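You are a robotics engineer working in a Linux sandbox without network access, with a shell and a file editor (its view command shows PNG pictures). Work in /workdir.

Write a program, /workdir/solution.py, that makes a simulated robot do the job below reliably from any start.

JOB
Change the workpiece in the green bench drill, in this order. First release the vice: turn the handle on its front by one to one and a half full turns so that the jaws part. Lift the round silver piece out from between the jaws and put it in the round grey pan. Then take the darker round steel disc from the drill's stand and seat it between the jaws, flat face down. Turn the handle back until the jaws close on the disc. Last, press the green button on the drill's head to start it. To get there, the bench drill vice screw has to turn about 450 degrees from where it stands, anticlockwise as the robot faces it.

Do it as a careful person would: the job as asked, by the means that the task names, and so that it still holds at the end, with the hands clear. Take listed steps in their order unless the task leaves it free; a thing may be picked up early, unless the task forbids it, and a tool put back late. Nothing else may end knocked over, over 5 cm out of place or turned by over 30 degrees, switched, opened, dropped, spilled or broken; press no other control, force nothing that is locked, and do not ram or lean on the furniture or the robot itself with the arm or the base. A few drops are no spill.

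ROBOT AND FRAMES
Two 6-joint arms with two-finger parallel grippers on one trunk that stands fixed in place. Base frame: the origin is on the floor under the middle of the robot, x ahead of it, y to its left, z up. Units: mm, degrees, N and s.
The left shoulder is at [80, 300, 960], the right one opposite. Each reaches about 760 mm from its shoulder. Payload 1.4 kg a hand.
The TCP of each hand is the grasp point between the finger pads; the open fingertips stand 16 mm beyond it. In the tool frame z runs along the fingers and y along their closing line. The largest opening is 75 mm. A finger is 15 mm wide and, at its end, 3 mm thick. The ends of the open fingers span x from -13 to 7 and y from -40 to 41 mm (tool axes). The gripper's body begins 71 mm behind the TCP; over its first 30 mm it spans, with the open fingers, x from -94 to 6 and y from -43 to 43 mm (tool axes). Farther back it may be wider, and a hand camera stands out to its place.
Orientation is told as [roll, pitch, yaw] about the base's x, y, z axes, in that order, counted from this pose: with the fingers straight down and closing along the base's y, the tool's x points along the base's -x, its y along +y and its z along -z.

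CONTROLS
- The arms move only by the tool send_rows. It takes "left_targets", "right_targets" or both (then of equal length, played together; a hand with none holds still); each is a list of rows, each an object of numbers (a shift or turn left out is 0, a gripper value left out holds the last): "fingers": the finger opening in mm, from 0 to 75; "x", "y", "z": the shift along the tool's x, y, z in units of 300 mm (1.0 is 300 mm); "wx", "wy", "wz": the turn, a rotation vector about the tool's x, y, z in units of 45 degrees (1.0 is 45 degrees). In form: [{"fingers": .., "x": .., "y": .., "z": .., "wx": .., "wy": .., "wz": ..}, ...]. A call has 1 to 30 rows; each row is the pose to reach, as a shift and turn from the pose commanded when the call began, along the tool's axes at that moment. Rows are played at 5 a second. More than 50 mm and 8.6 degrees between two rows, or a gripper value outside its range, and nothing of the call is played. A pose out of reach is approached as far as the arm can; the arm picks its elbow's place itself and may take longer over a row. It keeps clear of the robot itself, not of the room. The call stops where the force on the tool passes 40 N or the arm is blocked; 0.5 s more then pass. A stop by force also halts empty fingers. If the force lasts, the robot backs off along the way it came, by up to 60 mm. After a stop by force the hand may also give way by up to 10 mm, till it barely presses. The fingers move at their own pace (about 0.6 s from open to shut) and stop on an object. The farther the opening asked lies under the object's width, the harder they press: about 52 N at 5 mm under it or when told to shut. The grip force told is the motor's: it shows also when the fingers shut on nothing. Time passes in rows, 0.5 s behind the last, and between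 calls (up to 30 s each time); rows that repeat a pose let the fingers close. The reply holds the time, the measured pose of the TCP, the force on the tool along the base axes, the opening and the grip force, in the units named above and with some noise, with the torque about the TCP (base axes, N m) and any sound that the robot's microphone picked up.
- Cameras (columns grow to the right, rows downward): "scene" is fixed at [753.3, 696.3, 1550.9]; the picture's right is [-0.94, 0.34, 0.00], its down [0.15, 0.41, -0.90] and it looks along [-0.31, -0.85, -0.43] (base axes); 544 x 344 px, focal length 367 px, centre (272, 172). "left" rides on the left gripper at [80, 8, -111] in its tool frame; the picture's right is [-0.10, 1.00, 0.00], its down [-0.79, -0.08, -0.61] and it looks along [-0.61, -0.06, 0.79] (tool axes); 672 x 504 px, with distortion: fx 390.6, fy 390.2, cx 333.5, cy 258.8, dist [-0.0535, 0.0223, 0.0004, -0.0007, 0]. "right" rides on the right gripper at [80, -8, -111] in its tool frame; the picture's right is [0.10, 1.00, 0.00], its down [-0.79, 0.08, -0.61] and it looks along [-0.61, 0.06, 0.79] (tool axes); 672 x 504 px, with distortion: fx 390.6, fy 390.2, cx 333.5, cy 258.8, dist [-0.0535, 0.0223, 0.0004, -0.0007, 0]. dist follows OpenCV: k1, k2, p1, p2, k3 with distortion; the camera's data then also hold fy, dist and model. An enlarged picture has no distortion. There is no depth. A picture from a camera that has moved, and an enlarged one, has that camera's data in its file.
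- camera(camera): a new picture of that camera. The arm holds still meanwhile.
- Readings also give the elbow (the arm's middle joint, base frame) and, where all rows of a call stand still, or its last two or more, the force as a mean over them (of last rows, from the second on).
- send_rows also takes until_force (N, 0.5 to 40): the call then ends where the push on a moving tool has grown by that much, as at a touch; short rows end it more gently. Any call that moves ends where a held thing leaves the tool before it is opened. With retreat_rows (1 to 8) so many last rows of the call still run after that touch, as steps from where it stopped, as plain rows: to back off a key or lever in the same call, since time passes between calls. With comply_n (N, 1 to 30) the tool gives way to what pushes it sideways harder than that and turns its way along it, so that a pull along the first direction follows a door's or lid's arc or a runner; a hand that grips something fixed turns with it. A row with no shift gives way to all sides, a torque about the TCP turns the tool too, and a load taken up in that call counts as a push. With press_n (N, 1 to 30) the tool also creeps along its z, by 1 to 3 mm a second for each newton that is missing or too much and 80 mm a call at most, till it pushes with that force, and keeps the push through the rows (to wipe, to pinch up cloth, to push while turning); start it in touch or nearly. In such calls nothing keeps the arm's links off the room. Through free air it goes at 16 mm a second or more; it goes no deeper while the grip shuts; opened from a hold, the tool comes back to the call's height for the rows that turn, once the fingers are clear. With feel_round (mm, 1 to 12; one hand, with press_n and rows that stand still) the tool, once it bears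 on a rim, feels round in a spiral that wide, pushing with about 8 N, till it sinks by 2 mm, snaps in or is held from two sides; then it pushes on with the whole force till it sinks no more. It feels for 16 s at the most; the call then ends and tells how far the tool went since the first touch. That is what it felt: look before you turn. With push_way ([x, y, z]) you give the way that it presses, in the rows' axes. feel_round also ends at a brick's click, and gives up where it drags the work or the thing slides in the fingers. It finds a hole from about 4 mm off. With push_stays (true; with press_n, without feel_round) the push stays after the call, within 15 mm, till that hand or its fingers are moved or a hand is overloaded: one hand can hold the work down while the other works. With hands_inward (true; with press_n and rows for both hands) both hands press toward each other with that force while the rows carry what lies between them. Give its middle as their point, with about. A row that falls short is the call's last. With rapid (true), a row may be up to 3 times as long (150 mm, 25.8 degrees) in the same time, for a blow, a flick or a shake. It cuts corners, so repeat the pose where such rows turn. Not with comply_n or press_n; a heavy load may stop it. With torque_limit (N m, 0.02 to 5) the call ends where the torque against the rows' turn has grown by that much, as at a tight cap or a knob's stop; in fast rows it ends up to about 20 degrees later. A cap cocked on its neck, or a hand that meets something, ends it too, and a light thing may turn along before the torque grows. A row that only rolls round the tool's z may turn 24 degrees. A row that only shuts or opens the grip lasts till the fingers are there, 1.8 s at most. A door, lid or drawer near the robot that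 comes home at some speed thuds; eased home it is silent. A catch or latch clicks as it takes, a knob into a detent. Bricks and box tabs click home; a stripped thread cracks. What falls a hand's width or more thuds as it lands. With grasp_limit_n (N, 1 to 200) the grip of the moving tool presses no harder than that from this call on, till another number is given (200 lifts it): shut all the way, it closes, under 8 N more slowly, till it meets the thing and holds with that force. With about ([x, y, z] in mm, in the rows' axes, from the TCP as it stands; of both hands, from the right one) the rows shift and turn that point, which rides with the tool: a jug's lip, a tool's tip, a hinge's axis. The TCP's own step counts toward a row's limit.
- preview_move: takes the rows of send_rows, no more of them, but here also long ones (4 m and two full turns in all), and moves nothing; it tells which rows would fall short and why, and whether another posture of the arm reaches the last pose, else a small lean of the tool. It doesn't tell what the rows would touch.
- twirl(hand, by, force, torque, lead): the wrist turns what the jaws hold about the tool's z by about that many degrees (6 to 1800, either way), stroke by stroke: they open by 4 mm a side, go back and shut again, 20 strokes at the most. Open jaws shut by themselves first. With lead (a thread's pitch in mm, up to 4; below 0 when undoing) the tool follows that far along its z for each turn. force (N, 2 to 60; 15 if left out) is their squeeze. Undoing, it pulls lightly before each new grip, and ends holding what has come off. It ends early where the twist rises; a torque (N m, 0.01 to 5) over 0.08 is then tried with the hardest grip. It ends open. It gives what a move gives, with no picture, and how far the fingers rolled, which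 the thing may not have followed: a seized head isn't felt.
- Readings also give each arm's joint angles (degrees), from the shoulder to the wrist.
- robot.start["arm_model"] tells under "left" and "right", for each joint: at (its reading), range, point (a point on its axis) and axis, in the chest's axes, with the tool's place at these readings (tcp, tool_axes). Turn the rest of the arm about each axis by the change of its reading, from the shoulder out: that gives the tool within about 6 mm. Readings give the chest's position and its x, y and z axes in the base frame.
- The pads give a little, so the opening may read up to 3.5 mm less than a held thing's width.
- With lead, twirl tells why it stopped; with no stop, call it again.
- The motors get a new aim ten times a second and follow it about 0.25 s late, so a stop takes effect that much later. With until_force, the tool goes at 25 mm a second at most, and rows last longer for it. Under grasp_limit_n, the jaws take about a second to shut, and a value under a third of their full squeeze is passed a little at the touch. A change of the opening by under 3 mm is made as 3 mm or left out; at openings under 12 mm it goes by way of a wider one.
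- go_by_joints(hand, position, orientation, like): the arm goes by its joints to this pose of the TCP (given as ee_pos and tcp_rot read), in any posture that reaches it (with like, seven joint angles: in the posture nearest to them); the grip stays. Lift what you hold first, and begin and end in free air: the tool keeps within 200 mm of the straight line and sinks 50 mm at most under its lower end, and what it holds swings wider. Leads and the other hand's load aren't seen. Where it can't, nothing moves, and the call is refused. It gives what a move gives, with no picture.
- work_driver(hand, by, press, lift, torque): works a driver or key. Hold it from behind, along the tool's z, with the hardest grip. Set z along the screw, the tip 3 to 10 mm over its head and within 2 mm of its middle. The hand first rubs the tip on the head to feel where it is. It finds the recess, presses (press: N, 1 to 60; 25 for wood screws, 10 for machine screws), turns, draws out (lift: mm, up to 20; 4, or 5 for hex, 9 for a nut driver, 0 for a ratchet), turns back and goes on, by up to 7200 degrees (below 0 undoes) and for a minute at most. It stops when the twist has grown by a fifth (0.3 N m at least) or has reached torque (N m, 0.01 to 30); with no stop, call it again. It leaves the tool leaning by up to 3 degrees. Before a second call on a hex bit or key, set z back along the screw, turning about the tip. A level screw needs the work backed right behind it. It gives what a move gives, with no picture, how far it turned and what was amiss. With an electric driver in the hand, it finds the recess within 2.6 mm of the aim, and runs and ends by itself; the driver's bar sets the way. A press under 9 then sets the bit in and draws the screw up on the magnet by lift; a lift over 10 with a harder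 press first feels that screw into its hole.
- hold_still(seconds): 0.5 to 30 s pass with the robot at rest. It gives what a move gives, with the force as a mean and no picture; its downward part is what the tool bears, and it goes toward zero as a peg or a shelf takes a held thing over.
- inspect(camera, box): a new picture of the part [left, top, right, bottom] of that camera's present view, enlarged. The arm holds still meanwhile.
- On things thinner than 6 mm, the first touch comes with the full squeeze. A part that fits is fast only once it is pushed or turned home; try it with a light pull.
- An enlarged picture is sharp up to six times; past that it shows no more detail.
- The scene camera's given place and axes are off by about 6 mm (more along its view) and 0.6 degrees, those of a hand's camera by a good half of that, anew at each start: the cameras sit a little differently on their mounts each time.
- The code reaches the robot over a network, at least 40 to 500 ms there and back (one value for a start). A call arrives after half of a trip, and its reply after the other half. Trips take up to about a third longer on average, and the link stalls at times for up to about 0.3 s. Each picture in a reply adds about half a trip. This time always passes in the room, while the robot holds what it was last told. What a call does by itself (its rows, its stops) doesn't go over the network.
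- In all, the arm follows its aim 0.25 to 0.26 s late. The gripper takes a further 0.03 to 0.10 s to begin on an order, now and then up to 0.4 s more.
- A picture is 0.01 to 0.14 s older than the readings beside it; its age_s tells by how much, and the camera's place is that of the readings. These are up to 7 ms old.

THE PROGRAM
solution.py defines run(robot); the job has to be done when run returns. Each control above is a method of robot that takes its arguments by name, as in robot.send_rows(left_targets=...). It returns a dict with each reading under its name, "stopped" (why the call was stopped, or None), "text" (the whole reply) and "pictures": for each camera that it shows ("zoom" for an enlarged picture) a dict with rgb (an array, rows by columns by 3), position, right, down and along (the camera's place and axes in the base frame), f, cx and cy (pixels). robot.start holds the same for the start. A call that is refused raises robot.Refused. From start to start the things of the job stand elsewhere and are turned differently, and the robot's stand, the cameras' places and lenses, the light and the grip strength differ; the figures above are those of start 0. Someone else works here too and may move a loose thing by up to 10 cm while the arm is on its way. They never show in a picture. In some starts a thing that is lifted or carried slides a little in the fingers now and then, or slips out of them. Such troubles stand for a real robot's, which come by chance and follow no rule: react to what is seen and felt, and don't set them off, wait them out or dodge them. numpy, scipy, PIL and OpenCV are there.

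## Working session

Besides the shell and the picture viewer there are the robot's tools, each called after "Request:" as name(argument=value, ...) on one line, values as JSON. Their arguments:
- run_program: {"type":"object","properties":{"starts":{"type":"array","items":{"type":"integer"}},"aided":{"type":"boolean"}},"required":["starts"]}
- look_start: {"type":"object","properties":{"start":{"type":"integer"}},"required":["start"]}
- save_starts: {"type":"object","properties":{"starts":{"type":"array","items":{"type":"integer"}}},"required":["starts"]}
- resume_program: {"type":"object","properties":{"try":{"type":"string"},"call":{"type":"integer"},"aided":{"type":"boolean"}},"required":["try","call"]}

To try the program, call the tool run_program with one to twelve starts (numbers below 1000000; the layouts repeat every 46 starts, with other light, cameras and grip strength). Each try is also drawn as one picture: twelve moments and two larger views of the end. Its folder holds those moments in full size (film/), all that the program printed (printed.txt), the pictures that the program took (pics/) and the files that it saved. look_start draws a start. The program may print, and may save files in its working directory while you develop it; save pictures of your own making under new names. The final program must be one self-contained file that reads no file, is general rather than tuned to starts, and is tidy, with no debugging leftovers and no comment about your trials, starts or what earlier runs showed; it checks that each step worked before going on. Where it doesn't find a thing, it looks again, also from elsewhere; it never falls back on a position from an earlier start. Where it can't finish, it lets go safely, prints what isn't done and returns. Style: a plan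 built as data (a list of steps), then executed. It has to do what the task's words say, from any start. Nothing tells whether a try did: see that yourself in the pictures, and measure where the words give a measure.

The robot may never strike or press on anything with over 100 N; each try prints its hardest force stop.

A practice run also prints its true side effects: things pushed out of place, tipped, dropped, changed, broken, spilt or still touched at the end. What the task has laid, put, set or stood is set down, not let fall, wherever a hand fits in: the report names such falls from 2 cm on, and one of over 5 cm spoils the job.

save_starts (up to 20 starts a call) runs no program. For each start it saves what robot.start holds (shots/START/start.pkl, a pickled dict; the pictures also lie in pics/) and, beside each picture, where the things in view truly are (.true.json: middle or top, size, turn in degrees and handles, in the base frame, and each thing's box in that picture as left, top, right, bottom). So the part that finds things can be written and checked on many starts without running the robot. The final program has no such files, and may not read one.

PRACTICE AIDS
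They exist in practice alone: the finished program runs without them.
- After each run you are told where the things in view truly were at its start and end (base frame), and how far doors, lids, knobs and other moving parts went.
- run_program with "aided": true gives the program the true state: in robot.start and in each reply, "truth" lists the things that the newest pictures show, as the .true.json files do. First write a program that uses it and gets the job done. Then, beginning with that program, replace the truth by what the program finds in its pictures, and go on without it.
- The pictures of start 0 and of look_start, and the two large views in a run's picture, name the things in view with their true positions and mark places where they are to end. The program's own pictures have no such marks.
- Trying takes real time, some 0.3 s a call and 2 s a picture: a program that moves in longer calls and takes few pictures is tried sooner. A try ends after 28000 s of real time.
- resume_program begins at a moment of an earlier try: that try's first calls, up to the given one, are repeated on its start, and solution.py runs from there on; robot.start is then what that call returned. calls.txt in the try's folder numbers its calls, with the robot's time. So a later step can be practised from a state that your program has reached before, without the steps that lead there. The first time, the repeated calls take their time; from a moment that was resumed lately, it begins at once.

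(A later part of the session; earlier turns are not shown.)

Request:
run_program(starts=[232,233,236,238,239,240,241,242,243,244,245,246])

```text
start 232: the program ran to its end; ended at 502 s after 279 calls; force stops 0; side effects: none; picture: runs/032_start232/film.png
truly, at the start (base frame, mm): bench drill vice screw middle [472.0, -3.0, 908.0], turned to 450.0 degrees (shut -2700.0, open 4095.0); aluminium billet middle [677.0, -78.0, 924.0], turned -180.0 degrees; drip pan top [406.0, -127.0, 774.0], turned -24.0 degrees; steel billet middle [399.0, 78.0, 780.0], turned 46.0 degrees; bench drill vice top [676.0, -77.0, 910.0], turned -110.0 degrees; bench drill start button middle [633.0, -38.0, 1240.0], slid to -0.0 (shut 0.0, open 4.0); drip pan middle [406.0, -127.0, 790.0], turned -24.0 degrees; bench drill vice jaw middle [586.0, -45.0, 908.0], slid to 5.0 (shut -30.0, open 46.0); bench drill spindle middle [679.0, -79.0, 1093.0], turned to 0.0 degrees (shut 0.0, open 360.0)
truly, at the end (base frame, mm): bench drill vice screw middle [473.0, -2.0, 905.0], turned to 713.2 degrees (shut -2700.0, open 4095.0); aluminium billet middle [408.0, -125.0, 788.0], turned -179.0 degrees; drip pan top [406.0, -127.0, 774.0], turned -24.0 degrees; steel billet middle [678.0, -81.0, 920.0], turned 62.0 degrees; bench drill vice top [676.0, -77.0, 910.0], turned -110.0 degrees; bench drill start button middle [633.0, -38.0, 1240.0], slid to -0.0 (shut 0.0, open 4.0); drip pan middle [406.0, -127.0, 790.0], turned -24.0 degrees; bench drill vice jaw middle [588.0, -46.0, 908.0], slid to 7.9 (shut -30.0, open 46.0); bench drill spindle middle [679.0, -79.0, 1093.0], turned to 78845.3 degrees (shut 0.0, open 360.0)
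truly, parts that move: bench drill vice screw turns from -2700 (shut) to 4095 (open) degrees: 450 at the start, -5.2 to 713.2 on the way, 713.2 at the end; bench drill start button slides from 0 (shut) to 4 (open) mm: -0 at the start, -0 to 2.7 on the way, -0 at the end; bench drill vice jaw slides from -30 (shut) to 46 (open) mm: 5 at the start, -0.1 to 7.9 on the way, 7.9 at the end; bench drill spindle turns from 0 (shut) to 360 (open) degrees: 0 at the start, 0 to 78845.3 on the way, 78845.3 at the end; bench drill quill slides from 0 (shut) to 85 (open) mm: -0 at the start, -0 to -0 on the way, 0 at the end; bench drill feed lever turns from 0 (shut) to 140 (open) degrees: -0 at the start, -0 to -0 on the way, -0 at the end; bench drill stop button slides from 0 (shut) to 4 (open) mm: -0 at the start, -0 to -0 on the way, -0 at the end
done: find the drill and the things around it
done: release the vice
done: put the silver piece in the pan
done: seat the steel disc between the jaws
done: close the jaws on the disc
done: start the drill
done: draw the hands back

start 233: the program ran to its end; ended at 482 s after 255 calls; force stops 0; side effects: none; picture: runs/032_start233/film.png
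truly, at the start (base frame, mm): bench drill vice screw middle [522.0, -3.0, 908.0], turned to 450.0 degrees (shut -2700.0, open 4095.0); aluminium billet middle [727.0, -78.0, 924.0], turned -180.0 degrees; drip pan top [488.0, -84.0, 774.0], turned 66.0 degrees; steel billet middle [555.0, 134.0, 780.0], turned -91.0 degrees; bench drill vice top [726.0, -77.0, 910.0], turned -110.0 degrees; bench drill start button middle [683.0, -38.0, 1240.0], slid to -0.0 (shut 0.0, open 4.0); drip pan middle [488.0, -84.0, 790.0], turned 66.0 degrees; bench drill vice jaw middle [636.0, -45.0, 908.0], slid to 5.0 (shut -30.0, open 46.0)
truly, at the end (base frame, mm): bench drill vice screw middle [523.0, -2.0, 905.0], turned to 712.9 degrees (shut -2700.0, open 4095.0); aluminium billet middle [498.0, -78.0, 788.0], turned -164.0 degrees; drip pan top [488.0, -84.0, 774.0], turned 66.0 degrees; steel billet middle [731.0, -75.0, 920.0], turned -40.0 degrees; bench drill vice top [726.0, -77.0, 910.0], turned -110.0 degrees; bench drill start button middle [683.0, -38.0, 1240.0], slid to -0.0 (shut 0.0, open 4.0); drip pan middle [488.0, -84.0, 790.0], turned 66.0 degrees; bench drill vice jaw middle [638.0, -46.0, 908.0], slid to 7.9 (shut -30.0, open 46.0)
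truly, parts that move: bench drill vice screw turns from -2700 (shut) to 4095 (open) degrees: 450 at the start, -1.1 to 712.9 on the way, 712.9 at the end; bench drill start button slides from 0 (shut) to 4 (open) mm: -0 at the start, -0 to 2.8 on the way, -0 at the end; bench drill vice jaw slides from -30 (shut) to 46 (open) mm: 5 at the start, 0 to 7.9 on the way, 7.9 at the end; bench drill spindle turns from 0 (shut) to 360 (open) degrees: 0 at the start, 0 to 23086 on the way, 23086 at the end; bench drill stop button slides from 0 (shut) to 4 (open) mm: -0 at the start, -0 to -0 on the way, -0 at the end; bench drill quill slides from 0 (shut) to 85 (open) mm: -0 at the start, -0 to -0 on the way, 0 at the end; bench drill feed lever turns from 0 (shut) to 140 (open) degrees: -0 at the start, -0 to -0 on the way, -0 at the end
done: find the drill and the things around it
done: release the vice
done: put the silver piece in the pan
done: seat the steel disc between the jaws
done: close the jaws on the disc
done: start the drill
done: draw the hands back

start 236: the program ran to its end; ended at 457 s after 266 calls; force stops 0; side effects: none; picture: runs/032_start236/film.png
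truly, at the start (base frame, mm): bench drill vice screw middle [522.0, -3.0, 908.0], turned to 450.0 degrees (shut -2700.0, open 4095.0); aluminium billet middle [727.0, -78.0, 924.0], turned -180.0 degrees; drip pan top [510.0, -75.0, 774.0], turned -150.0 degrees; steel billet middle [441.0, 124.0, 780.0], turned -1.0 degrees; bench drill vice top [726.0, -77.0, 910.0], turned -110.0 degrees; bench drill start button middle [683.0, -38.0, 1240.0], slid to -0.0 (shut 0.0, open 4.0); drip pan middle [510.0, -75.0, 790.0], turned -150.0 degrees; bench drill vice jaw middle [636.0, -45.0, 908.0], slid to 5.0 (shut -30.0, open 46.0)
truly, at the end (base frame, mm): bench drill vice screw middle [523.0, -2.0, 905.0], turned to 714.6 degrees (shut -2700.0, open 4095.0); aluminium billet middle [515.0, -69.0, 788.0], turned -135.0 degrees; drip pan top [510.0, -75.0, 774.0], turned -150.0 degrees; steel billet middle [730.0, -76.0, 920.0], turned 31.0 degrees; bench drill vice top [726.0, -77.0, 910.0], turned -110.0 degrees; bench drill start button middle [683.0, -38.0, 1240.0], slid to -0.0 (shut 0.0, open 4.0); drip pan middle [510.0, -75.0, 790.0], turned -150.0 degrees; bench drill vice jaw middle [638.0, -46.0, 908.0], slid to 7.9 (shut -30.0, open 46.0); bench drill spindle middle [729.0, -79.0, 1093.0], turned to 65522.9 degrees (shut 0.0, open 360.0)
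truly, parts that move: bench drill vice screw turns from -2700 (shut) to 4095 (open) degrees: 450 at the start, -2.6 to 714.7 on the way, 714.6 at the end; bench drill start button slides from 0 (shut) to 4 (open) mm: -0 at the start, -0 to 2.8 on the way, -0 at the end; bench drill vice jaw slides from -30 (shut) to 46 (open) mm: 5 at the start, -0 to 7.9 on the way, 7.9 at the end; bench drill spindle turns from 0 (shut) to 360 (open) degrees: 0 at the start, 0 to 65522.9 on the way, 65522.9 at the end; bench drill quill slides from 0 (shut) to 85 (open) mm: -0 at the start, -0 to -0 on the way, 0 at the end; bench drill feed lever turns from 0 (shut) to 140 (open) degrees: -0 at the start, -0 to -0 on the way, -0 at the end; bench drill stop button slides from 0 (shut) to 4 (open) mm: -0 at the start, -0 to -0 on the way, -0 at the end
done: find the drill and the things around it
done: release the vice
done: put the silver piece in the pan
done: seat the steel disc between the jaws
done: close the jaws on the disc
done: start the drill
done: draw the hands back

start 238: the program ran to its end; ended at 565 s after 262 calls; force stops 0; side effects: none; picture: runs/032_start238/film.png
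truly, at the start (base frame, mm): bench drill vice screw middle [513.0, -57.0, 908.0], turned to 450.0 degrees (shut -2700.0, open 4095.0); aluminium billet middle [711.0, 35.0, 924.0], turned -135.0 degrees; drip pan top [551.0, -142.0, 774.0], turned 49.0 degrees; steel billet middle [499.0, -13.0, 780.0], turned 111.0 degrees; bench drill vice top [709.0, 34.0, 910.0], turned -65.0 degrees; bench drill start button middle [651.0, 32.0, 1240.0], slid to -0.0 (shut 0.0, open 4.0); drip pan middle [551.0, -142.0, 790.0], turned 49.0 degrees; bench drill vice jaw middle [623.0, -6.0, 908.0], slid to 5.0 (shut -30.0, open 46.0)
truly, at the end (base frame, mm): bench drill vice screw middle [512.0, -56.0, 905.0], turned to 712.1 degrees (shut -2700.0, open 4095.0); aluminium billet middle [550.0, -143.0, 788.0], turned -76.0 degrees; drip pan top [551.0, -142.0, 774.0], turned 49.0 degrees; steel billet middle [713.0, 35.0, 920.0], turned 141.0 degrees; bench drill vice top [709.0, 34.0, 910.0], turned -65.0 degrees; bench drill start button middle [651.0, 32.0, 1240.0], slid to -0.0 (shut 0.0, open 4.0); drip pan middle [551.0, -142.0, 790.0], turned 49.0 degrees; bench drill vice jaw middle [625.0, -5.0, 908.0], slid to 7.9 (shut -30.0, open 46.0)
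truly, parts that move: bench drill vice screw turns from -2700 (shut) to 4095 (open) degrees: 450 at the start, 2.1 to 712.1 on the way, 712.1 at the end; bench drill start button slides from 0 (shut) to 4 (open) mm: -0 at the start, -0 to 2.9 on the way, -0 at the end; bench drill vice jaw slides from -30 (shut) to 46 (open) mm: 5 at the start, 0 to 7.9 on the way, 7.9 at the end; bench drill spindle turns from 0 (shut) to 360 (open) degrees: 0 at the start, 0 to 61793.3 on the way, 61793.3 at the end; bench drill quill slides from 0 (shut) to 85 (open) mm: -0 at the start, -0 to -0 on the way, 0 at the end; bench drill stop button slides from 0 (shut) to 4 (open) mm: -0 at the start, -0 to -0 on the way, -0 at the end; bench drill feed lever turns from 0 (shut) to 140 (open) degrees: -0 at the start, -0 to -0 on the way, -0 at the end
done: find the drill and the things around it
done: release the vice
done: put the silver piece in the pan
done: seat the steel disc between the jaws
done: close the jaws on the disc
done: start the drill
done: draw the hands back

start 239: the program ran to its end; ended at 479 s after 271 calls; force stops 0; side effects: none; picture: runs/032_start239/film.png
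truly, at the start (base frame, mm): bench drill vice screw middle [513.0, -57.0, 908.0], turned to 450.0 degrees (shut -2700.0, open 4095.0); aluminium billet middle [711.0, 35.0, 924.0], turned -135.0 degrees; drip pan top [516.0, -173.0, 774.0], turned 19.0 degrees; steel billet middle [496.0, 18.0, 780.0], turned 143.0 degrees; bench drill vice top [709.0, 34.0, 910.0], turned -65.0 degrees; bench drill start button middle [651.0, 32.0, 1240.0], slid to -0.0 (shut 0.0, open 4.0); drip pan middle [516.0, -173.0, 790.0], turned 19.0 degrees; bench drill vice jaw middle [623.0, -6.0, 908.0], slid to 5.0 (shut -30.0, open 46.0)
truly, at the end (base frame, mm): bench drill vice screw middle [512.0, -56.0, 905.0], turned to 713.7 degrees (shut -2700.0, open 4095.0); aluminium billet middle [518.0, -171.0, 788.0], turned -104.0 degrees; drip pan top [516.0, -173.0, 774.0], turned 19.0 degrees; steel billet middle [713.0, 35.0, 920.0], turned 174.0 degrees; bench drill vice top [709.0, 34.0, 910.0], turned -65.0 degrees; bench drill start button middle [651.0, 32.0, 1240.0], slid to -0.0 (shut 0.0, open 4.0); drip pan middle [516.0, -173.0, 790.0], turned 19.0 degrees; bench drill vice jaw middle [625.0, -5.0, 908.0], slid to 7.9 (shut -30.0, open 46.0)
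truly, parts that move: bench drill vice screw turns from -2700 (shut) to 4095 (open) degrees: 450 at the start, 7.6 to 713.7 on the way, 713.7 at the end; bench drill start button slides from 0 (shut) to 4 (open) mm: -0 at the start, -0 to 2.5 on the way, -0 at the end; bench drill vice jaw slides from -30 (shut) to 46 (open) mm: 5 at the start, 0.1 to 7.9 on the way, 7.9 at the end; bench drill spindle turns from 0 (shut) to 360 (open) degrees: 0 at the start, 0 to 28798 on the way, 28798 at the end; bench drill quill slides from 0 (shut) to 85 (open) mm: -0 at the start, -0 to -0 on the way, 0 at the end; bench drill stop button slides from 0 (shut) to 4 (open) mm: -0 at the start, -0 to -0 on the way, -0 at the end; bench drill feed lever turns from 0 (shut) to 140 (open) degrees: -0 at the start, -0 to -0 on the way, -0 at the end
done: find the drill and the things around it
done: release the vice
done: put the silver piece in the pan
done: seat the steel disc between the jaws
done: close the jaws on the disc
done: start the drill
done: draw the hands back

start 240: the program ran to its end; ended at 660 s after 307 calls; force stops 0; side effects: none; picture: runs/032_start240/film.png
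truly, at the start (base frame, mm): bench drill vice screw middle [513.0, -57.0, 908.0], turned to 450.0 degrees (shut -2700.0, open 4095.0); aluminium billet middle [711.0, 35.0, 924.0], turned -135.0 degrees; drip pan top [508.0, -143.0, 774.0], turned -58.0 degrees; steel billet middle [397.0, -73.0, 780.0], turned 72.0 degrees; bench drill vice top [709.0, 34.0, 910.0], turned -65.0 degrees; bench drill start button middle [651.0, 32.0, 1240.0], slid to -0.0 (shut 0.0, open 4.0); drip pan middle [508.0, -143.0, 790.0], turned -58.0 degrees; bench drill vice jaw middle [623.0, -6.0, 908.0], slid to 5.0 (shut -30.0, open 46.0)
truly, at the end (base frame, mm): bench drill vice screw middle [512.0, -56.0, 905.0], turned to 714.1 degrees (shut -2700.0, open 4095.0); aluminium billet middle [514.0, -138.0, 788.0], turned -106.0 degrees; drip pan top [508.0, -143.0, 774.0], turned -58.0 degrees; steel billet middle [713.0, 35.0, 920.0], turned 99.0 degrees; bench drill vice top [709.0, 34.0, 910.0], turned -65.0 degrees; bench drill start button middle [651.0, 32.0, 1240.0], slid to -0.0 (shut 0.0, open 4.0); drip pan middle [508.0, -143.0, 790.0], turned -58.0 degrees; bench drill vice jaw middle [625.0, -5.0, 908.0], slid to 7.9 (shut -30.0, open 46.0)
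truly, parts that move: bench drill vice screw turns from -2700 (shut) to 4095 (open) degrees: 450 at the start, -0.5 to 714.2 on the way, 714.1 at the end; bench drill start button slides from 0 (shut) to 4 (open) mm: -0 at the start, -0 to 2.8 on the way, -0 at the end; bench drill vice jaw slides from -30 (shut) to 46 (open) mm: 5 at the start, 0 to 7.9 on the way, 7.9 at the end; bench drill spindle turns from 0 (shut) to 360 (open) degrees: 0 at the start, 0 to 25925.2 on the way, 25925.2 at the end; bench drill quill slides from 0 (shut) to 85 (open) mm: -0 at the start, -0 to -0 on the way, 0 at the end; bench drill stop button slides from 0 (shut) to 4 (open) mm: -0 at the start, -0 to -0 on the way, -0 at the end; bench drill feed lever turns from 0 (shut) to 140 (open) degrees: -0 at the start, -0 to -0 on the way, -0 at the end
done: find the drill and the things around it
done: release the vice
done: put the silver piece in the pan
setback: the right arm was stopped: stopped in row 1 (right hand): the held thing left the tool; the commanded pose is now the measured one
setback: the fingers missed the steel disc
setback: the left arm was stopped: stopped in row 1 (left hand): the held thing left the tool; the commanded pose is now the measured one
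done: seat the steel disc between the jaws
done: close the jaws on the disc
done: start the drill
done: draw the hands back

start 241: the program ran to its end; ended at 571 s after 286 calls; force stops 0; side effects: none; picture: runs/032_start241/film.png
truly, at the start (base frame, mm): bench drill vice screw middle [513.0, -57.0, 908.0], turned to 450.0 degrees (shut -2700.0, open 4095.0); aluminium billet middle [711.0, 35.0, 924.0], turned -135.0 degrees; drip pan top [563.0, -182.0, 774.0], turned 160.0 degrees; steel billet middle [505.0, -30.0, 780.0], turned 48.0 degrees; bench drill vice top [709.0, 34.0, 910.0], turned -65.0 degrees; bench drill start button middle [651.0, 32.0, 1240.0], slid to -0.0 (shut 0.0, open 4.0); drip pan middle [563.0, -182.0, 790.0], turned 160.0 degrees; bench drill vice jaw middle [623.0, -6.0, 908.0], slid to 5.0 (shut -30.0, open 46.0)
truly, at the end (base frame, mm): bench drill vice screw middle [512.0, -56.0, 905.0], turned to 714.3 degrees (shut -2700.0, open 4095.0); aluminium billet middle [570.0, -181.0, 788.0], turned -135.0 degrees; drip pan top [563.0, -182.0, 774.0], turned 160.0 degrees; steel billet middle [714.0, 34.0, 920.0], turned 64.0 degrees; bench drill vice top [709.0, 34.0, 910.0], turned -65.0 degrees; bench drill start button middle [651.0, 32.0, 1240.0], slid to -0.0 (shut 0.0, open 4.0); drip pan middle [563.0, -182.0, 790.0], turned 160.0 degrees; bench drill vice jaw middle [625.0, -5.0, 908.0], slid to 7.9 (shut -30.0, open 46.0)
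truly, parts that move: bench drill vice screw turns from -2700 (shut) to 4095 (open) degrees: 450 at the start, -1.8 to 714.3 on the way, 714.3 at the end; bench drill start button slides from 0 (shut) to 4 (open) mm: -0 at the start, -0 to 4 on the way, -0 at the end; bench drill vice jaw slides from -30 (shut) to 46 (open) mm: 5 at the start, 0 to 7.9 on the way, 7.9 at the end; bench drill spindle turns from 0 (shut) to 360 (open) degrees: 0 at the start, 0 to 23657.2 on the way, 23657.2 at the end; bench drill quill slides from 0 (shut) to 85 (open) mm: -0 at the start, -0 to -0 on the way, 0 at the end; bench drill stop button slides from 0 (shut) to 4 (open) mm: -0 at the start, -0 to -0 on the way, -0 at the end; bench drill feed lever turns from 0 (shut) to 140 (open) degrees: -0 at the start, -0 to -0 on the way, -0 at the end
done: find the drill and the things around it
done: release the vice
done: put the silver piece in the pan
done: seat the steel disc between the jaws
done: close the jaws on the disc
done: start the drill
done: draw the hands back

start 242: the program ran to its end; ended at 443 s after 251 calls; force stops 0; side effects: none; picture: runs/032_start242/film.png
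truly, at the start (base frame, mm): bench drill vice screw middle [513.0, -57.0, 908.0], turned to 450.0 degrees (shut -2700.0, open 4095.0); aluminium billet middle [711.0, 35.0, 924.0], turned -135.0 degrees; drip pan top [513.0, -176.0, 774.0], turned 141.0 degrees; steel billet middle [393.0, -47.0, 780.0], turned 109.0 degrees; bench drill vice top [709.0, 34.0, 910.0], turned -65.0 degrees; bench drill start button middle [651.0, 32.0, 1240.0], slid to -0.0 (shut 0.0, open 4.0); drip pan middle [513.0, -176.0, 790.0], turned 141.0 degrees; bench drill vice jaw middle [623.0, -6.0, 908.0], slid to 5.0 (shut -30.0, open 46.0)
truly, at the end (base frame, mm): bench drill vice screw middle [512.0, -56.0, 905.0], turned to 713.6 degrees (shut -2700.0, open 4095.0); aluminium billet middle [519.0, -174.0, 788.0], turned -121.0 degrees; drip pan top [513.0, -176.0, 774.0], turned 141.0 degrees; steel billet middle [713.0, 36.0, 920.0], turned 124.0 degrees; bench drill vice top [709.0, 34.0, 910.0], turned -65.0 degrees; bench drill start button middle [651.0, 32.0, 1240.0], slid to -0.0 (shut 0.0, open 4.0); drip pan middle [513.0, -176.0, 790.0], turned 141.0 degrees; bench drill vice jaw middle [625.0, -5.0, 908.0], slid to 7.9 (shut -30.0, open 46.0)
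truly, parts that move: bench drill vice screw turns from -2700 (shut) to 4095 (open) degrees: 450 at the start, 2.2 to 713.6 on the way, 713.6 at the end; bench drill start button slides from 0 (shut) to 4 (open) mm: -0 at the start, -0 to 3.3 on the way, -0 at the end; bench drill vice jaw slides from -30 (shut) to 46 (open) mm: 5 at the start, 0 to 7.9 on the way, 7.9 at the end; bench drill spindle turns from 0 (shut) to 360 (open) degrees: 0 at the start, 0 to 21170.8 on the way, 21170.8 at the end; bench drill quill slides from 0 (shut) to 85 (open) mm: -0 at the start, -0 to -0 on the way, 0 at the end; bench drill stop button slides from 0 (shut) to 4 (open) mm: -0 at the start, -0 to -0 on the way, -0 at the end; bench drill feed lever turns from 0 (shut) to 140 (open) degrees: -0 at the start, -0 to -0 on the way, -0 at the end
done: find the drill and the things around it
done: release the vice
done: put the silver piece in the pan
done: seat the steel disc between the jaws
done: close the jaws on the disc
done: start the drill
done: draw the hands back

start 243: the program ran to its end; ended at 539 s after 275 calls; force stops 0; side effects: none; picture: runs/032_start243/film.png
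truly, at the start (base frame, mm): bench drill vice screw middle [522.0, 47.0, 908.0], turned to 450.0 degrees (shut -2700.0, open 4095.0); aluminium billet middle [727.0, -28.0, 924.0], turned -180.0 degrees; steel billet middle [487.0, 160.0, 780.0], turned 98.0 degrees; bench drill vice top [726.0, -27.0, 910.0], turned -110.0 degrees; bench drill start button middle [683.0, 12.0, 1240.0], slid to -0.0 (shut 0.0, open 4.0); drip pan middle [446.0, -24.0, 790.0], turned -167.0 degrees; bench drill vice jaw middle [636.0, 5.0, 908.0], slid to 5.0 (shut -30.0, open 46.0)
truly, at the end (base frame, mm): bench drill vice screw middle [523.0, 48.0, 905.0], turned to 713.7 degrees (shut -2700.0, open 4095.0); aluminium billet middle [456.0, -22.0, 788.0], turned -180.0 degrees; drip pan top [446.0, -24.0, 774.0], turned -167.0 degrees; steel billet middle [730.0, -27.0, 920.0], turned 129.0 degrees; bench drill vice top [726.0, -27.0, 910.0], turned -110.0 degrees; bench drill start button middle [683.0, 12.0, 1240.0], slid to -0.0 (shut 0.0, open 4.0); drip pan middle [446.0, -24.0, 790.0], turned -167.0 degrees; bench drill vice jaw middle [638.0, 4.0, 908.0], slid to 7.9 (shut -30.0, open 46.0)
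truly, parts that move: bench drill vice screw turns from -2700 (shut) to 4095 (open) degrees: 450 at the start, 1.9 to 713.8 on the way, 713.7 at the end; bench drill start button slides from 0 (shut) to 4 (open) mm: -0 at the start, -0 to 2.5 on the way, -0 at the end; bench drill vice jaw slides from -30 (shut) to 46 (open) mm: 5 at the start, 0 to 7.9 on the way, 7.9 at the end; bench drill spindle turns from 0 (shut) to 360 (open) degrees: 0 at the start, 0 to 65489.3 on the way, 65489.3 at the end; bench drill stop button slides from 0 (shut) to 4 (open) mm: -0 at the start, -0 to -0 on the way, -0 at the end; bench drill quill slides from 0 (shut) to 85 (open) mm: -0 at the start, -0 to -0 on the way, 0 at the end; bench drill feed lever turns from 0 (shut) to 140 (open) degrees: -0 at the start, -0 to -0 on the way, -0 at the end
done: find the drill and the things around it
done: release the vice
done: put the silver piece in the pan
setback: the fingers missed the steel disc
done: seat the steel disc between the jaws
done: close the jaws on the disc
done: start the drill
done: draw the hands back

start 244: the program ran to its end; ended at 441 s after 246 calls; force stops 0; side effects: none; picture: runs/032_start244/film.png
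truly, at the start (base frame, mm): bench drill vice screw middle [513.0, 14.0, 908.0], turned to 450.0 degrees (shut -2700.0, open 4095.0); aluminium billet middle [701.0, 127.0, 924.0], turned -130.0 degrees; drip pan top [535.0, -120.0, 774.0], turned 23.0 degrees; steel billet middle [404.0, -33.0, 780.0], turned 4.0 degrees; bench drill vice top [709.0, 105.0, 910.0], turned -65.0 degrees; bench drill start button middle [651.0, 102.0, 1240.0], slid to -0.0 (shut 0.0, open 4.0); drip pan middle [535.0, -120.0, 790.0], turned 23.0 degrees; bench drill vice jaw middle [623.0, 64.0, 908.0], slid to 5.0 (shut -30.0, open 46.0); bench drill spindle middle [713.0, 106.0, 1093.0], turned to 0.0 degrees (shut 0.0, open 360.0)
truly, at the end (base frame, mm): bench drill vice screw middle [512.0, 15.0, 905.0], turned to 713.2 degrees (shut -2700.0, open 4095.0); aluminium billet middle [538.0, -120.0, 788.0], turned -131.0 degrees; drip pan top [535.0, -119.0, 774.0], turned 23.0 degrees; steel billet middle [712.0, 109.0, 920.0], turned 3.0 degrees; bench drill vice top [709.0, 105.0, 910.0], turned -65.0 degrees; bench drill start button middle [651.0, 102.0, 1240.0], slid to -0.0 (shut 0.0, open 4.0); drip pan middle [535.0, -119.0, 790.0], turned 23.0 degrees; bench drill vice jaw middle [625.0, 66.0, 908.0], slid to 7.9 (shut -30.0, open 46.0); bench drill spindle middle [713.0, 106.0, 1093.0], turned to 64330.1 degrees (shut 0.0, open 360.0)
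truly, parts that move: bench drill vice screw turns from -2700 (shut) to 4095 (open) degrees: 450 at the start, 5.7 to 713.2 on the way, 713.2 at the end; bench drill start button slides from 0 (shut) to 4 (open) mm: -0 at the start, -0 to 2.6 on the way, -0 at the end; bench drill vice jaw slides from -30 (shut) to 46 (open) mm: 5 at the start, 0.1 to 7.9 on the way, 7.9 at the end; bench drill spindle turns from 0 (shut) to 360 (open) degrees: 0 at the start, 0 to 64330.1 on the way, 64330.1 at the end; bench drill quill slides from 0 (shut) to 85 (open) mm: -0 at the start, -0 to -0 on the way, 0 at the end; bench drill stop button slides from 0 (shut) to 4 (open) mm: -0 at the start, -0 to -0 on the way, -0 at the end; bench drill feed lever turns from 0 (shut) to 140 (open) degrees: -0 at the start, -0 to -0 on the way, -0 at the end
done: find the drill and the things around it
done: release the vice
done: put the silver piece in the pan
done: seat the steel disc between the jaws
done: close the jaws on the disc
done: start the drill
done: draw the hands back

start 245: the program ran to its end; ended at 479 s after 270 calls; force stops 0; side effects: billet tipped; picture: runs/032_start245/film.png
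truly, at the start (base frame, mm): bench drill vice screw middle [522.0, 47.0, 908.0], turned to 450.0 degrees (shut -2700.0, open 4095.0); aluminium billet middle [727.0, -28.0, 924.0], turned -180.0 degrees; drip pan top [453.0, -68.0, 774.0], turned 7.0 degrees; steel billet middle [492.0, 156.0, 780.0], turned 171.0 degrees; bench drill vice top [726.0, -27.0, 910.0], turned -110.0 degrees; bench drill start button middle [683.0, 12.0, 1240.0], slid to -0.0 (shut 0.0, open 4.0); drip pan middle [453.0, -68.0, 790.0], turned 7.0 degrees; bench drill vice jaw middle [636.0, 5.0, 908.0], slid to 5.0 (shut -30.0, open 46.0)
truly, at the end (base frame, mm): bench drill vice screw middle [523.0, 48.0, 905.0], turned to 712.5 degrees (shut -2700.0, open 4095.0); aluminium billet middle [452.0, -67.0, 788.0], turned 33.0 degrees; drip pan top [453.0, -68.0, 774.0], turned 7.0 degrees; steel billet middle [730.0, -27.0, 920.0], turned -160.0 degrees; bench drill vice top [726.0, -27.0, 910.0], turned -110.0 degrees; bench drill start button middle [683.0, 12.0, 1240.0], slid to -0.0 (shut 0.0, open 4.0); drip pan middle [453.0, -68.0, 790.0], turned 7.0 degrees; bench drill vice jaw middle [638.0, 4.0, 908.0], slid to 7.9 (shut -30.0, open 46.0)
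truly, parts that move: bench drill vice screw turns from -2700 (shut) to 4095 (open) degrees: 450 at the start, -4.3 to 712.5 on the way, 712.5 at the end; bench drill start button slides from 0 (shut) to 4 (open) mm: -0 at the start, -0 to 2.5 on the way, -0 at the end; bench drill vice jaw slides from -30 (shut) to 46 (open) mm: 5 at the start, -0 to 7.9 on the way, 7.9 at the end; bench drill spindle turns from 0 (shut) to 360 (open) degrees: 0 at the start, 0 to 32863.6 on the way, 32863.6 at the end; bench drill stop button slides from 0 (shut) to 4 (open) mm: -0 at the start, -0 to -0 on the way, -0 at the end; bench drill quill slides from 0 (shut) to 85 (open) mm: -0 at the start, -0 to -0 on the way, 0 at the end; bench drill feed lever turns from 0 (shut) to 140 (open) degrees: -0 at the start, -0 to -0 on the way, -0 at the end
done: find the drill and the things around it
done: release the vice
setback: the right arm was stopped: stopped in row 13 (right hand): the held thing left the tool; the commanded pose is now the measured one
done: put the silver piece in the pan
done: seat the steel disc between the jaws
done: close the jaws on the disc
done: start the drill
done: draw the hands back

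start 246: the program ran to its end; ended at 486 s after 247 calls; force stops 0; side effects: none; picture: runs/032_start246/film.png
truly, at the start (base frame, mm): bench drill vice screw middle [572.0, -3.0, 908.0], turned to 450.0 degrees (shut -2700.0, open 4095.0); aluminium billet middle [777.0, -78.0, 924.0], turned -180.0 degrees; drip pan top [490.0, -99.0, 774.0], turned -42.0 degrees; steel billet middle [486.0, 96.0, 780.0], turned 103.0 degrees; bench drill vice top [776.0, -77.0, 910.0], turned -110.0 degrees; bench drill start button middle [733.0, -38.0, 1240.0], slid to -0.0 (shut 0.0, open 4.0); drip pan middle [490.0, -99.0, 790.0], turned -42.0 degrees; bench drill vice jaw middle [686.0, -45.0, 908.0], slid to 5.0 (shut -30.0, open 46.0)
truly, at the end (base frame, mm): bench drill vice screw middle [573.0, -2.0, 905.0], turned to 712.7 degrees (shut -2700.0, open 4095.0); aluminium billet middle [497.0, -97.0, 788.0], turned 165.0 degrees; drip pan top [490.0, -99.0, 774.0], turned -42.0 degrees; steel billet middle [779.0, -79.0, 920.0], turned 89.0 degrees; bench drill vice top [776.0, -77.0, 910.0], turned -110.0 degrees; bench drill start button middle [733.0, -38.0, 1240.0], slid to -0.0 (shut 0.0, open 4.0); drip pan middle [490.0, -99.0, 790.0], turned -42.0 degrees; bench drill vice jaw middle [688.0, -46.0, 908.0], slid to 7.9 (shut -30.0, open 46.0)
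truly, parts that move: bench drill vice screw turns from -2700 (shut) to 4095 (open) degrees: 450 at the start, -1.5 to 712.7 on the way, 712.7 at the end; bench drill start button slides from 0 (shut) to 4 (open) mm: -0 at the start, -0 to 2.6 on the way, -0 at the end; bench drill vice jaw slides from -30 (shut) to 46 (open) mm: 5 at the start, 0 to 7.9 on the way, 7.9 at the end; bench drill spindle turns from 0 (shut) to 360 (open) degrees: 0 at the start, 0 to 32964.4 on the way, 32964.4 at the end; bench drill quill slides from 0 (shut) to 85 (open) mm: -0 at the start, -0 to -0 on the way, 0 at the end; bench drill feed lever turns from 0 (shut) to 140 (open) degrees: -0 at the start, -0 to -0 on the way, -0 at the end; bench drill stop button slides from 0 (shut) to 4 (open) mm: -0 at the start, -0 to -0 on the way, -0 at the end
done: find the drill and the things around it
done: release the vice
done: put the silver piece in the pan
done: seat the steel disc between the jaws
done: close the jaws on the disc
done: start the drill
done: draw the hands back
```

```bash
cd /workdir; ls runs/032_start245/pics/*.png | xargs -n1 basename | tr '\n' ' '; cat tools/mont.py; sed -n 100,150p runs/032_start245/calls.txt | tr '\n' ';'
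```

```text
000_left.png 000_right.png 000_scene.png 001_zoom.png 004_left.png 008_right.png 011_right.png 018_left.png 033_left.png 037_left.png 052_left.png 056_left.png 071_left.png 075_right.png 077_right.png 081_right.png 083_right.png 085_right.png 095_right.png 103_right.png 105_right.png 108_right.png 110_right.png 120_right.png 122_zoom.png 125_right.png 127_right.png 131_right.png 139_right.png 143_right.png 151_right.png 154_left.png 158_left.png 160_left.png 173_left.png 181_left.png 184_right.png 187_right.png 194_right.png 197_right.png 199_right.png 207_right.png 212_left.png 228_left.png 230_left.png 245_left.png 248_left.png 261_left.png 265_left.png 282_left.png 285_left.png 297_left.png 300_left.png 302_left.png 308_left.png import sys,cv2,numpy as np
def mont(files,out,cols=3,scale=1.0,labels=None):
    ims=[]
    for i,f in enumerate(files):
        im=cv2.imread(f) if isinstance(f,str) else f
        im=cv2.resize(im,None,fx=scale,fy=scale,interpolation=cv2.INTER_AREA if scale<1 else cv2.INTER_CUBIC)
        if labels: cv2.putText(im,str(labels[i]),(4,16),cv2.FONT_HERSHEY_SIMPLEX,0.55,(0,255,255),2)
        ims.append(im)
    h=max(i.shape[0] for i in ims); w=max(i.shape[1] for i in ims)
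    rows=(len(ims)+cols-1)//cols
    M=np.zeros((rows*h,cols*w,3),np.uint8)
    for k,im in enumerate(ims):
        r,c=divmod(k,cols); M[r*h:r*h+im.shape[0],c*w:c*w+im.shape[1]]=im
    cv2.imwrite(out,M)
if __name__=='__main__':
    out=sys.argv[1]; cols=int(sys.argv[2]); sc=float(sys.argv[3]); fs=sys.argv[4:]
    mont(fs,out,cols,sc,[ '/'.join(x for x in f.split('/') if x not in('pics','runs','shots'))[-34:] for f in fs])
100 194.8 s send_rows;101 194.9 s camera;102 204.9 s send_rows;103 205.0 s camera;104 206.5 s send_rows;105 208.8 s send_rows;106 208.9 s camera;107 210.1 s send_rows;108 211.6 s send_rows;109 213.2 s send_rows;110 216.5 s send_rows;111 218.9 s send_rows;112 219.7 s send_rows;113 219.8 s camera;114 221.6 s send_rows;115 222.3 s send_rows;116 223.9 s send_rows;117 224.0 s camera;118 227.5 s send_rows;119 228.7 s send_rows;120 229.7 s send_rows;121 231.2 s send_rows;122 234.0 s send_rows;123 235.4 s send_rows;124 235.5 s camera;125 238.8 s send_rows;126 240.7 s send_rows;127 240.8 s camera;128 251.8 s send_rows;129 254.9 s send_rows;130 255.0 s camera;131 258.4 s send_rows;132 258.5 s camera;133 259.6 s send_rows;134 260.6 s send_rows;135 261.4 s send_rows;136 262.2 s send_rows;137 263.7 s send_rows;138 265.3 s send_rows;139 267.1 s send_rows;140 268.8 s send_rows;141 270.9 s send_rows;142 273.2 s send_rows;143 274.1 s send_rows;144 274.1 s camera;145 276.0 s send_rows;146 277.1 s send_rows;147 278.1 s send_rows;148 279.5 s send_rows;149 282.2 s send_rows;150 283.5 s send_rows;
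```

```bash
cd /workdir/runs/032_start245/pics && python /workdir/tools/mont.py /workdir/v/a.png 3 0.6 110_right.png 120_right.png 122_zoom.png 125_right.png 127_right.png 131_right.png 139_right.png 143_right.png 151_right.png; grep -c camera ../calls.txt; grep -n "inspect" ../calls.txt; sed -n 84,100p ../calls.txt | tr '\n' ';'
```

```text
50
1:1 6.2 s inspect
99:99 187.8 s inspect
84 161.7 s camera;85 167.1 s send_rows;86 167.2 s camera;87 170.0 s send_rows;88 170.1 s camera;89 171.5 s send_rows;90 173.0 s send_rows;91 174.4 s send_rows;92 178.8 s send_rows;93 179.6 s send_rows;94 180.8 s send_rows;95 182.8 s send_rows;96 184.6 s send_rows;97 184.7 s camera;98 187.7 s send_rows;99 187.8 s inspect;100 194.8 s send_rows;
```

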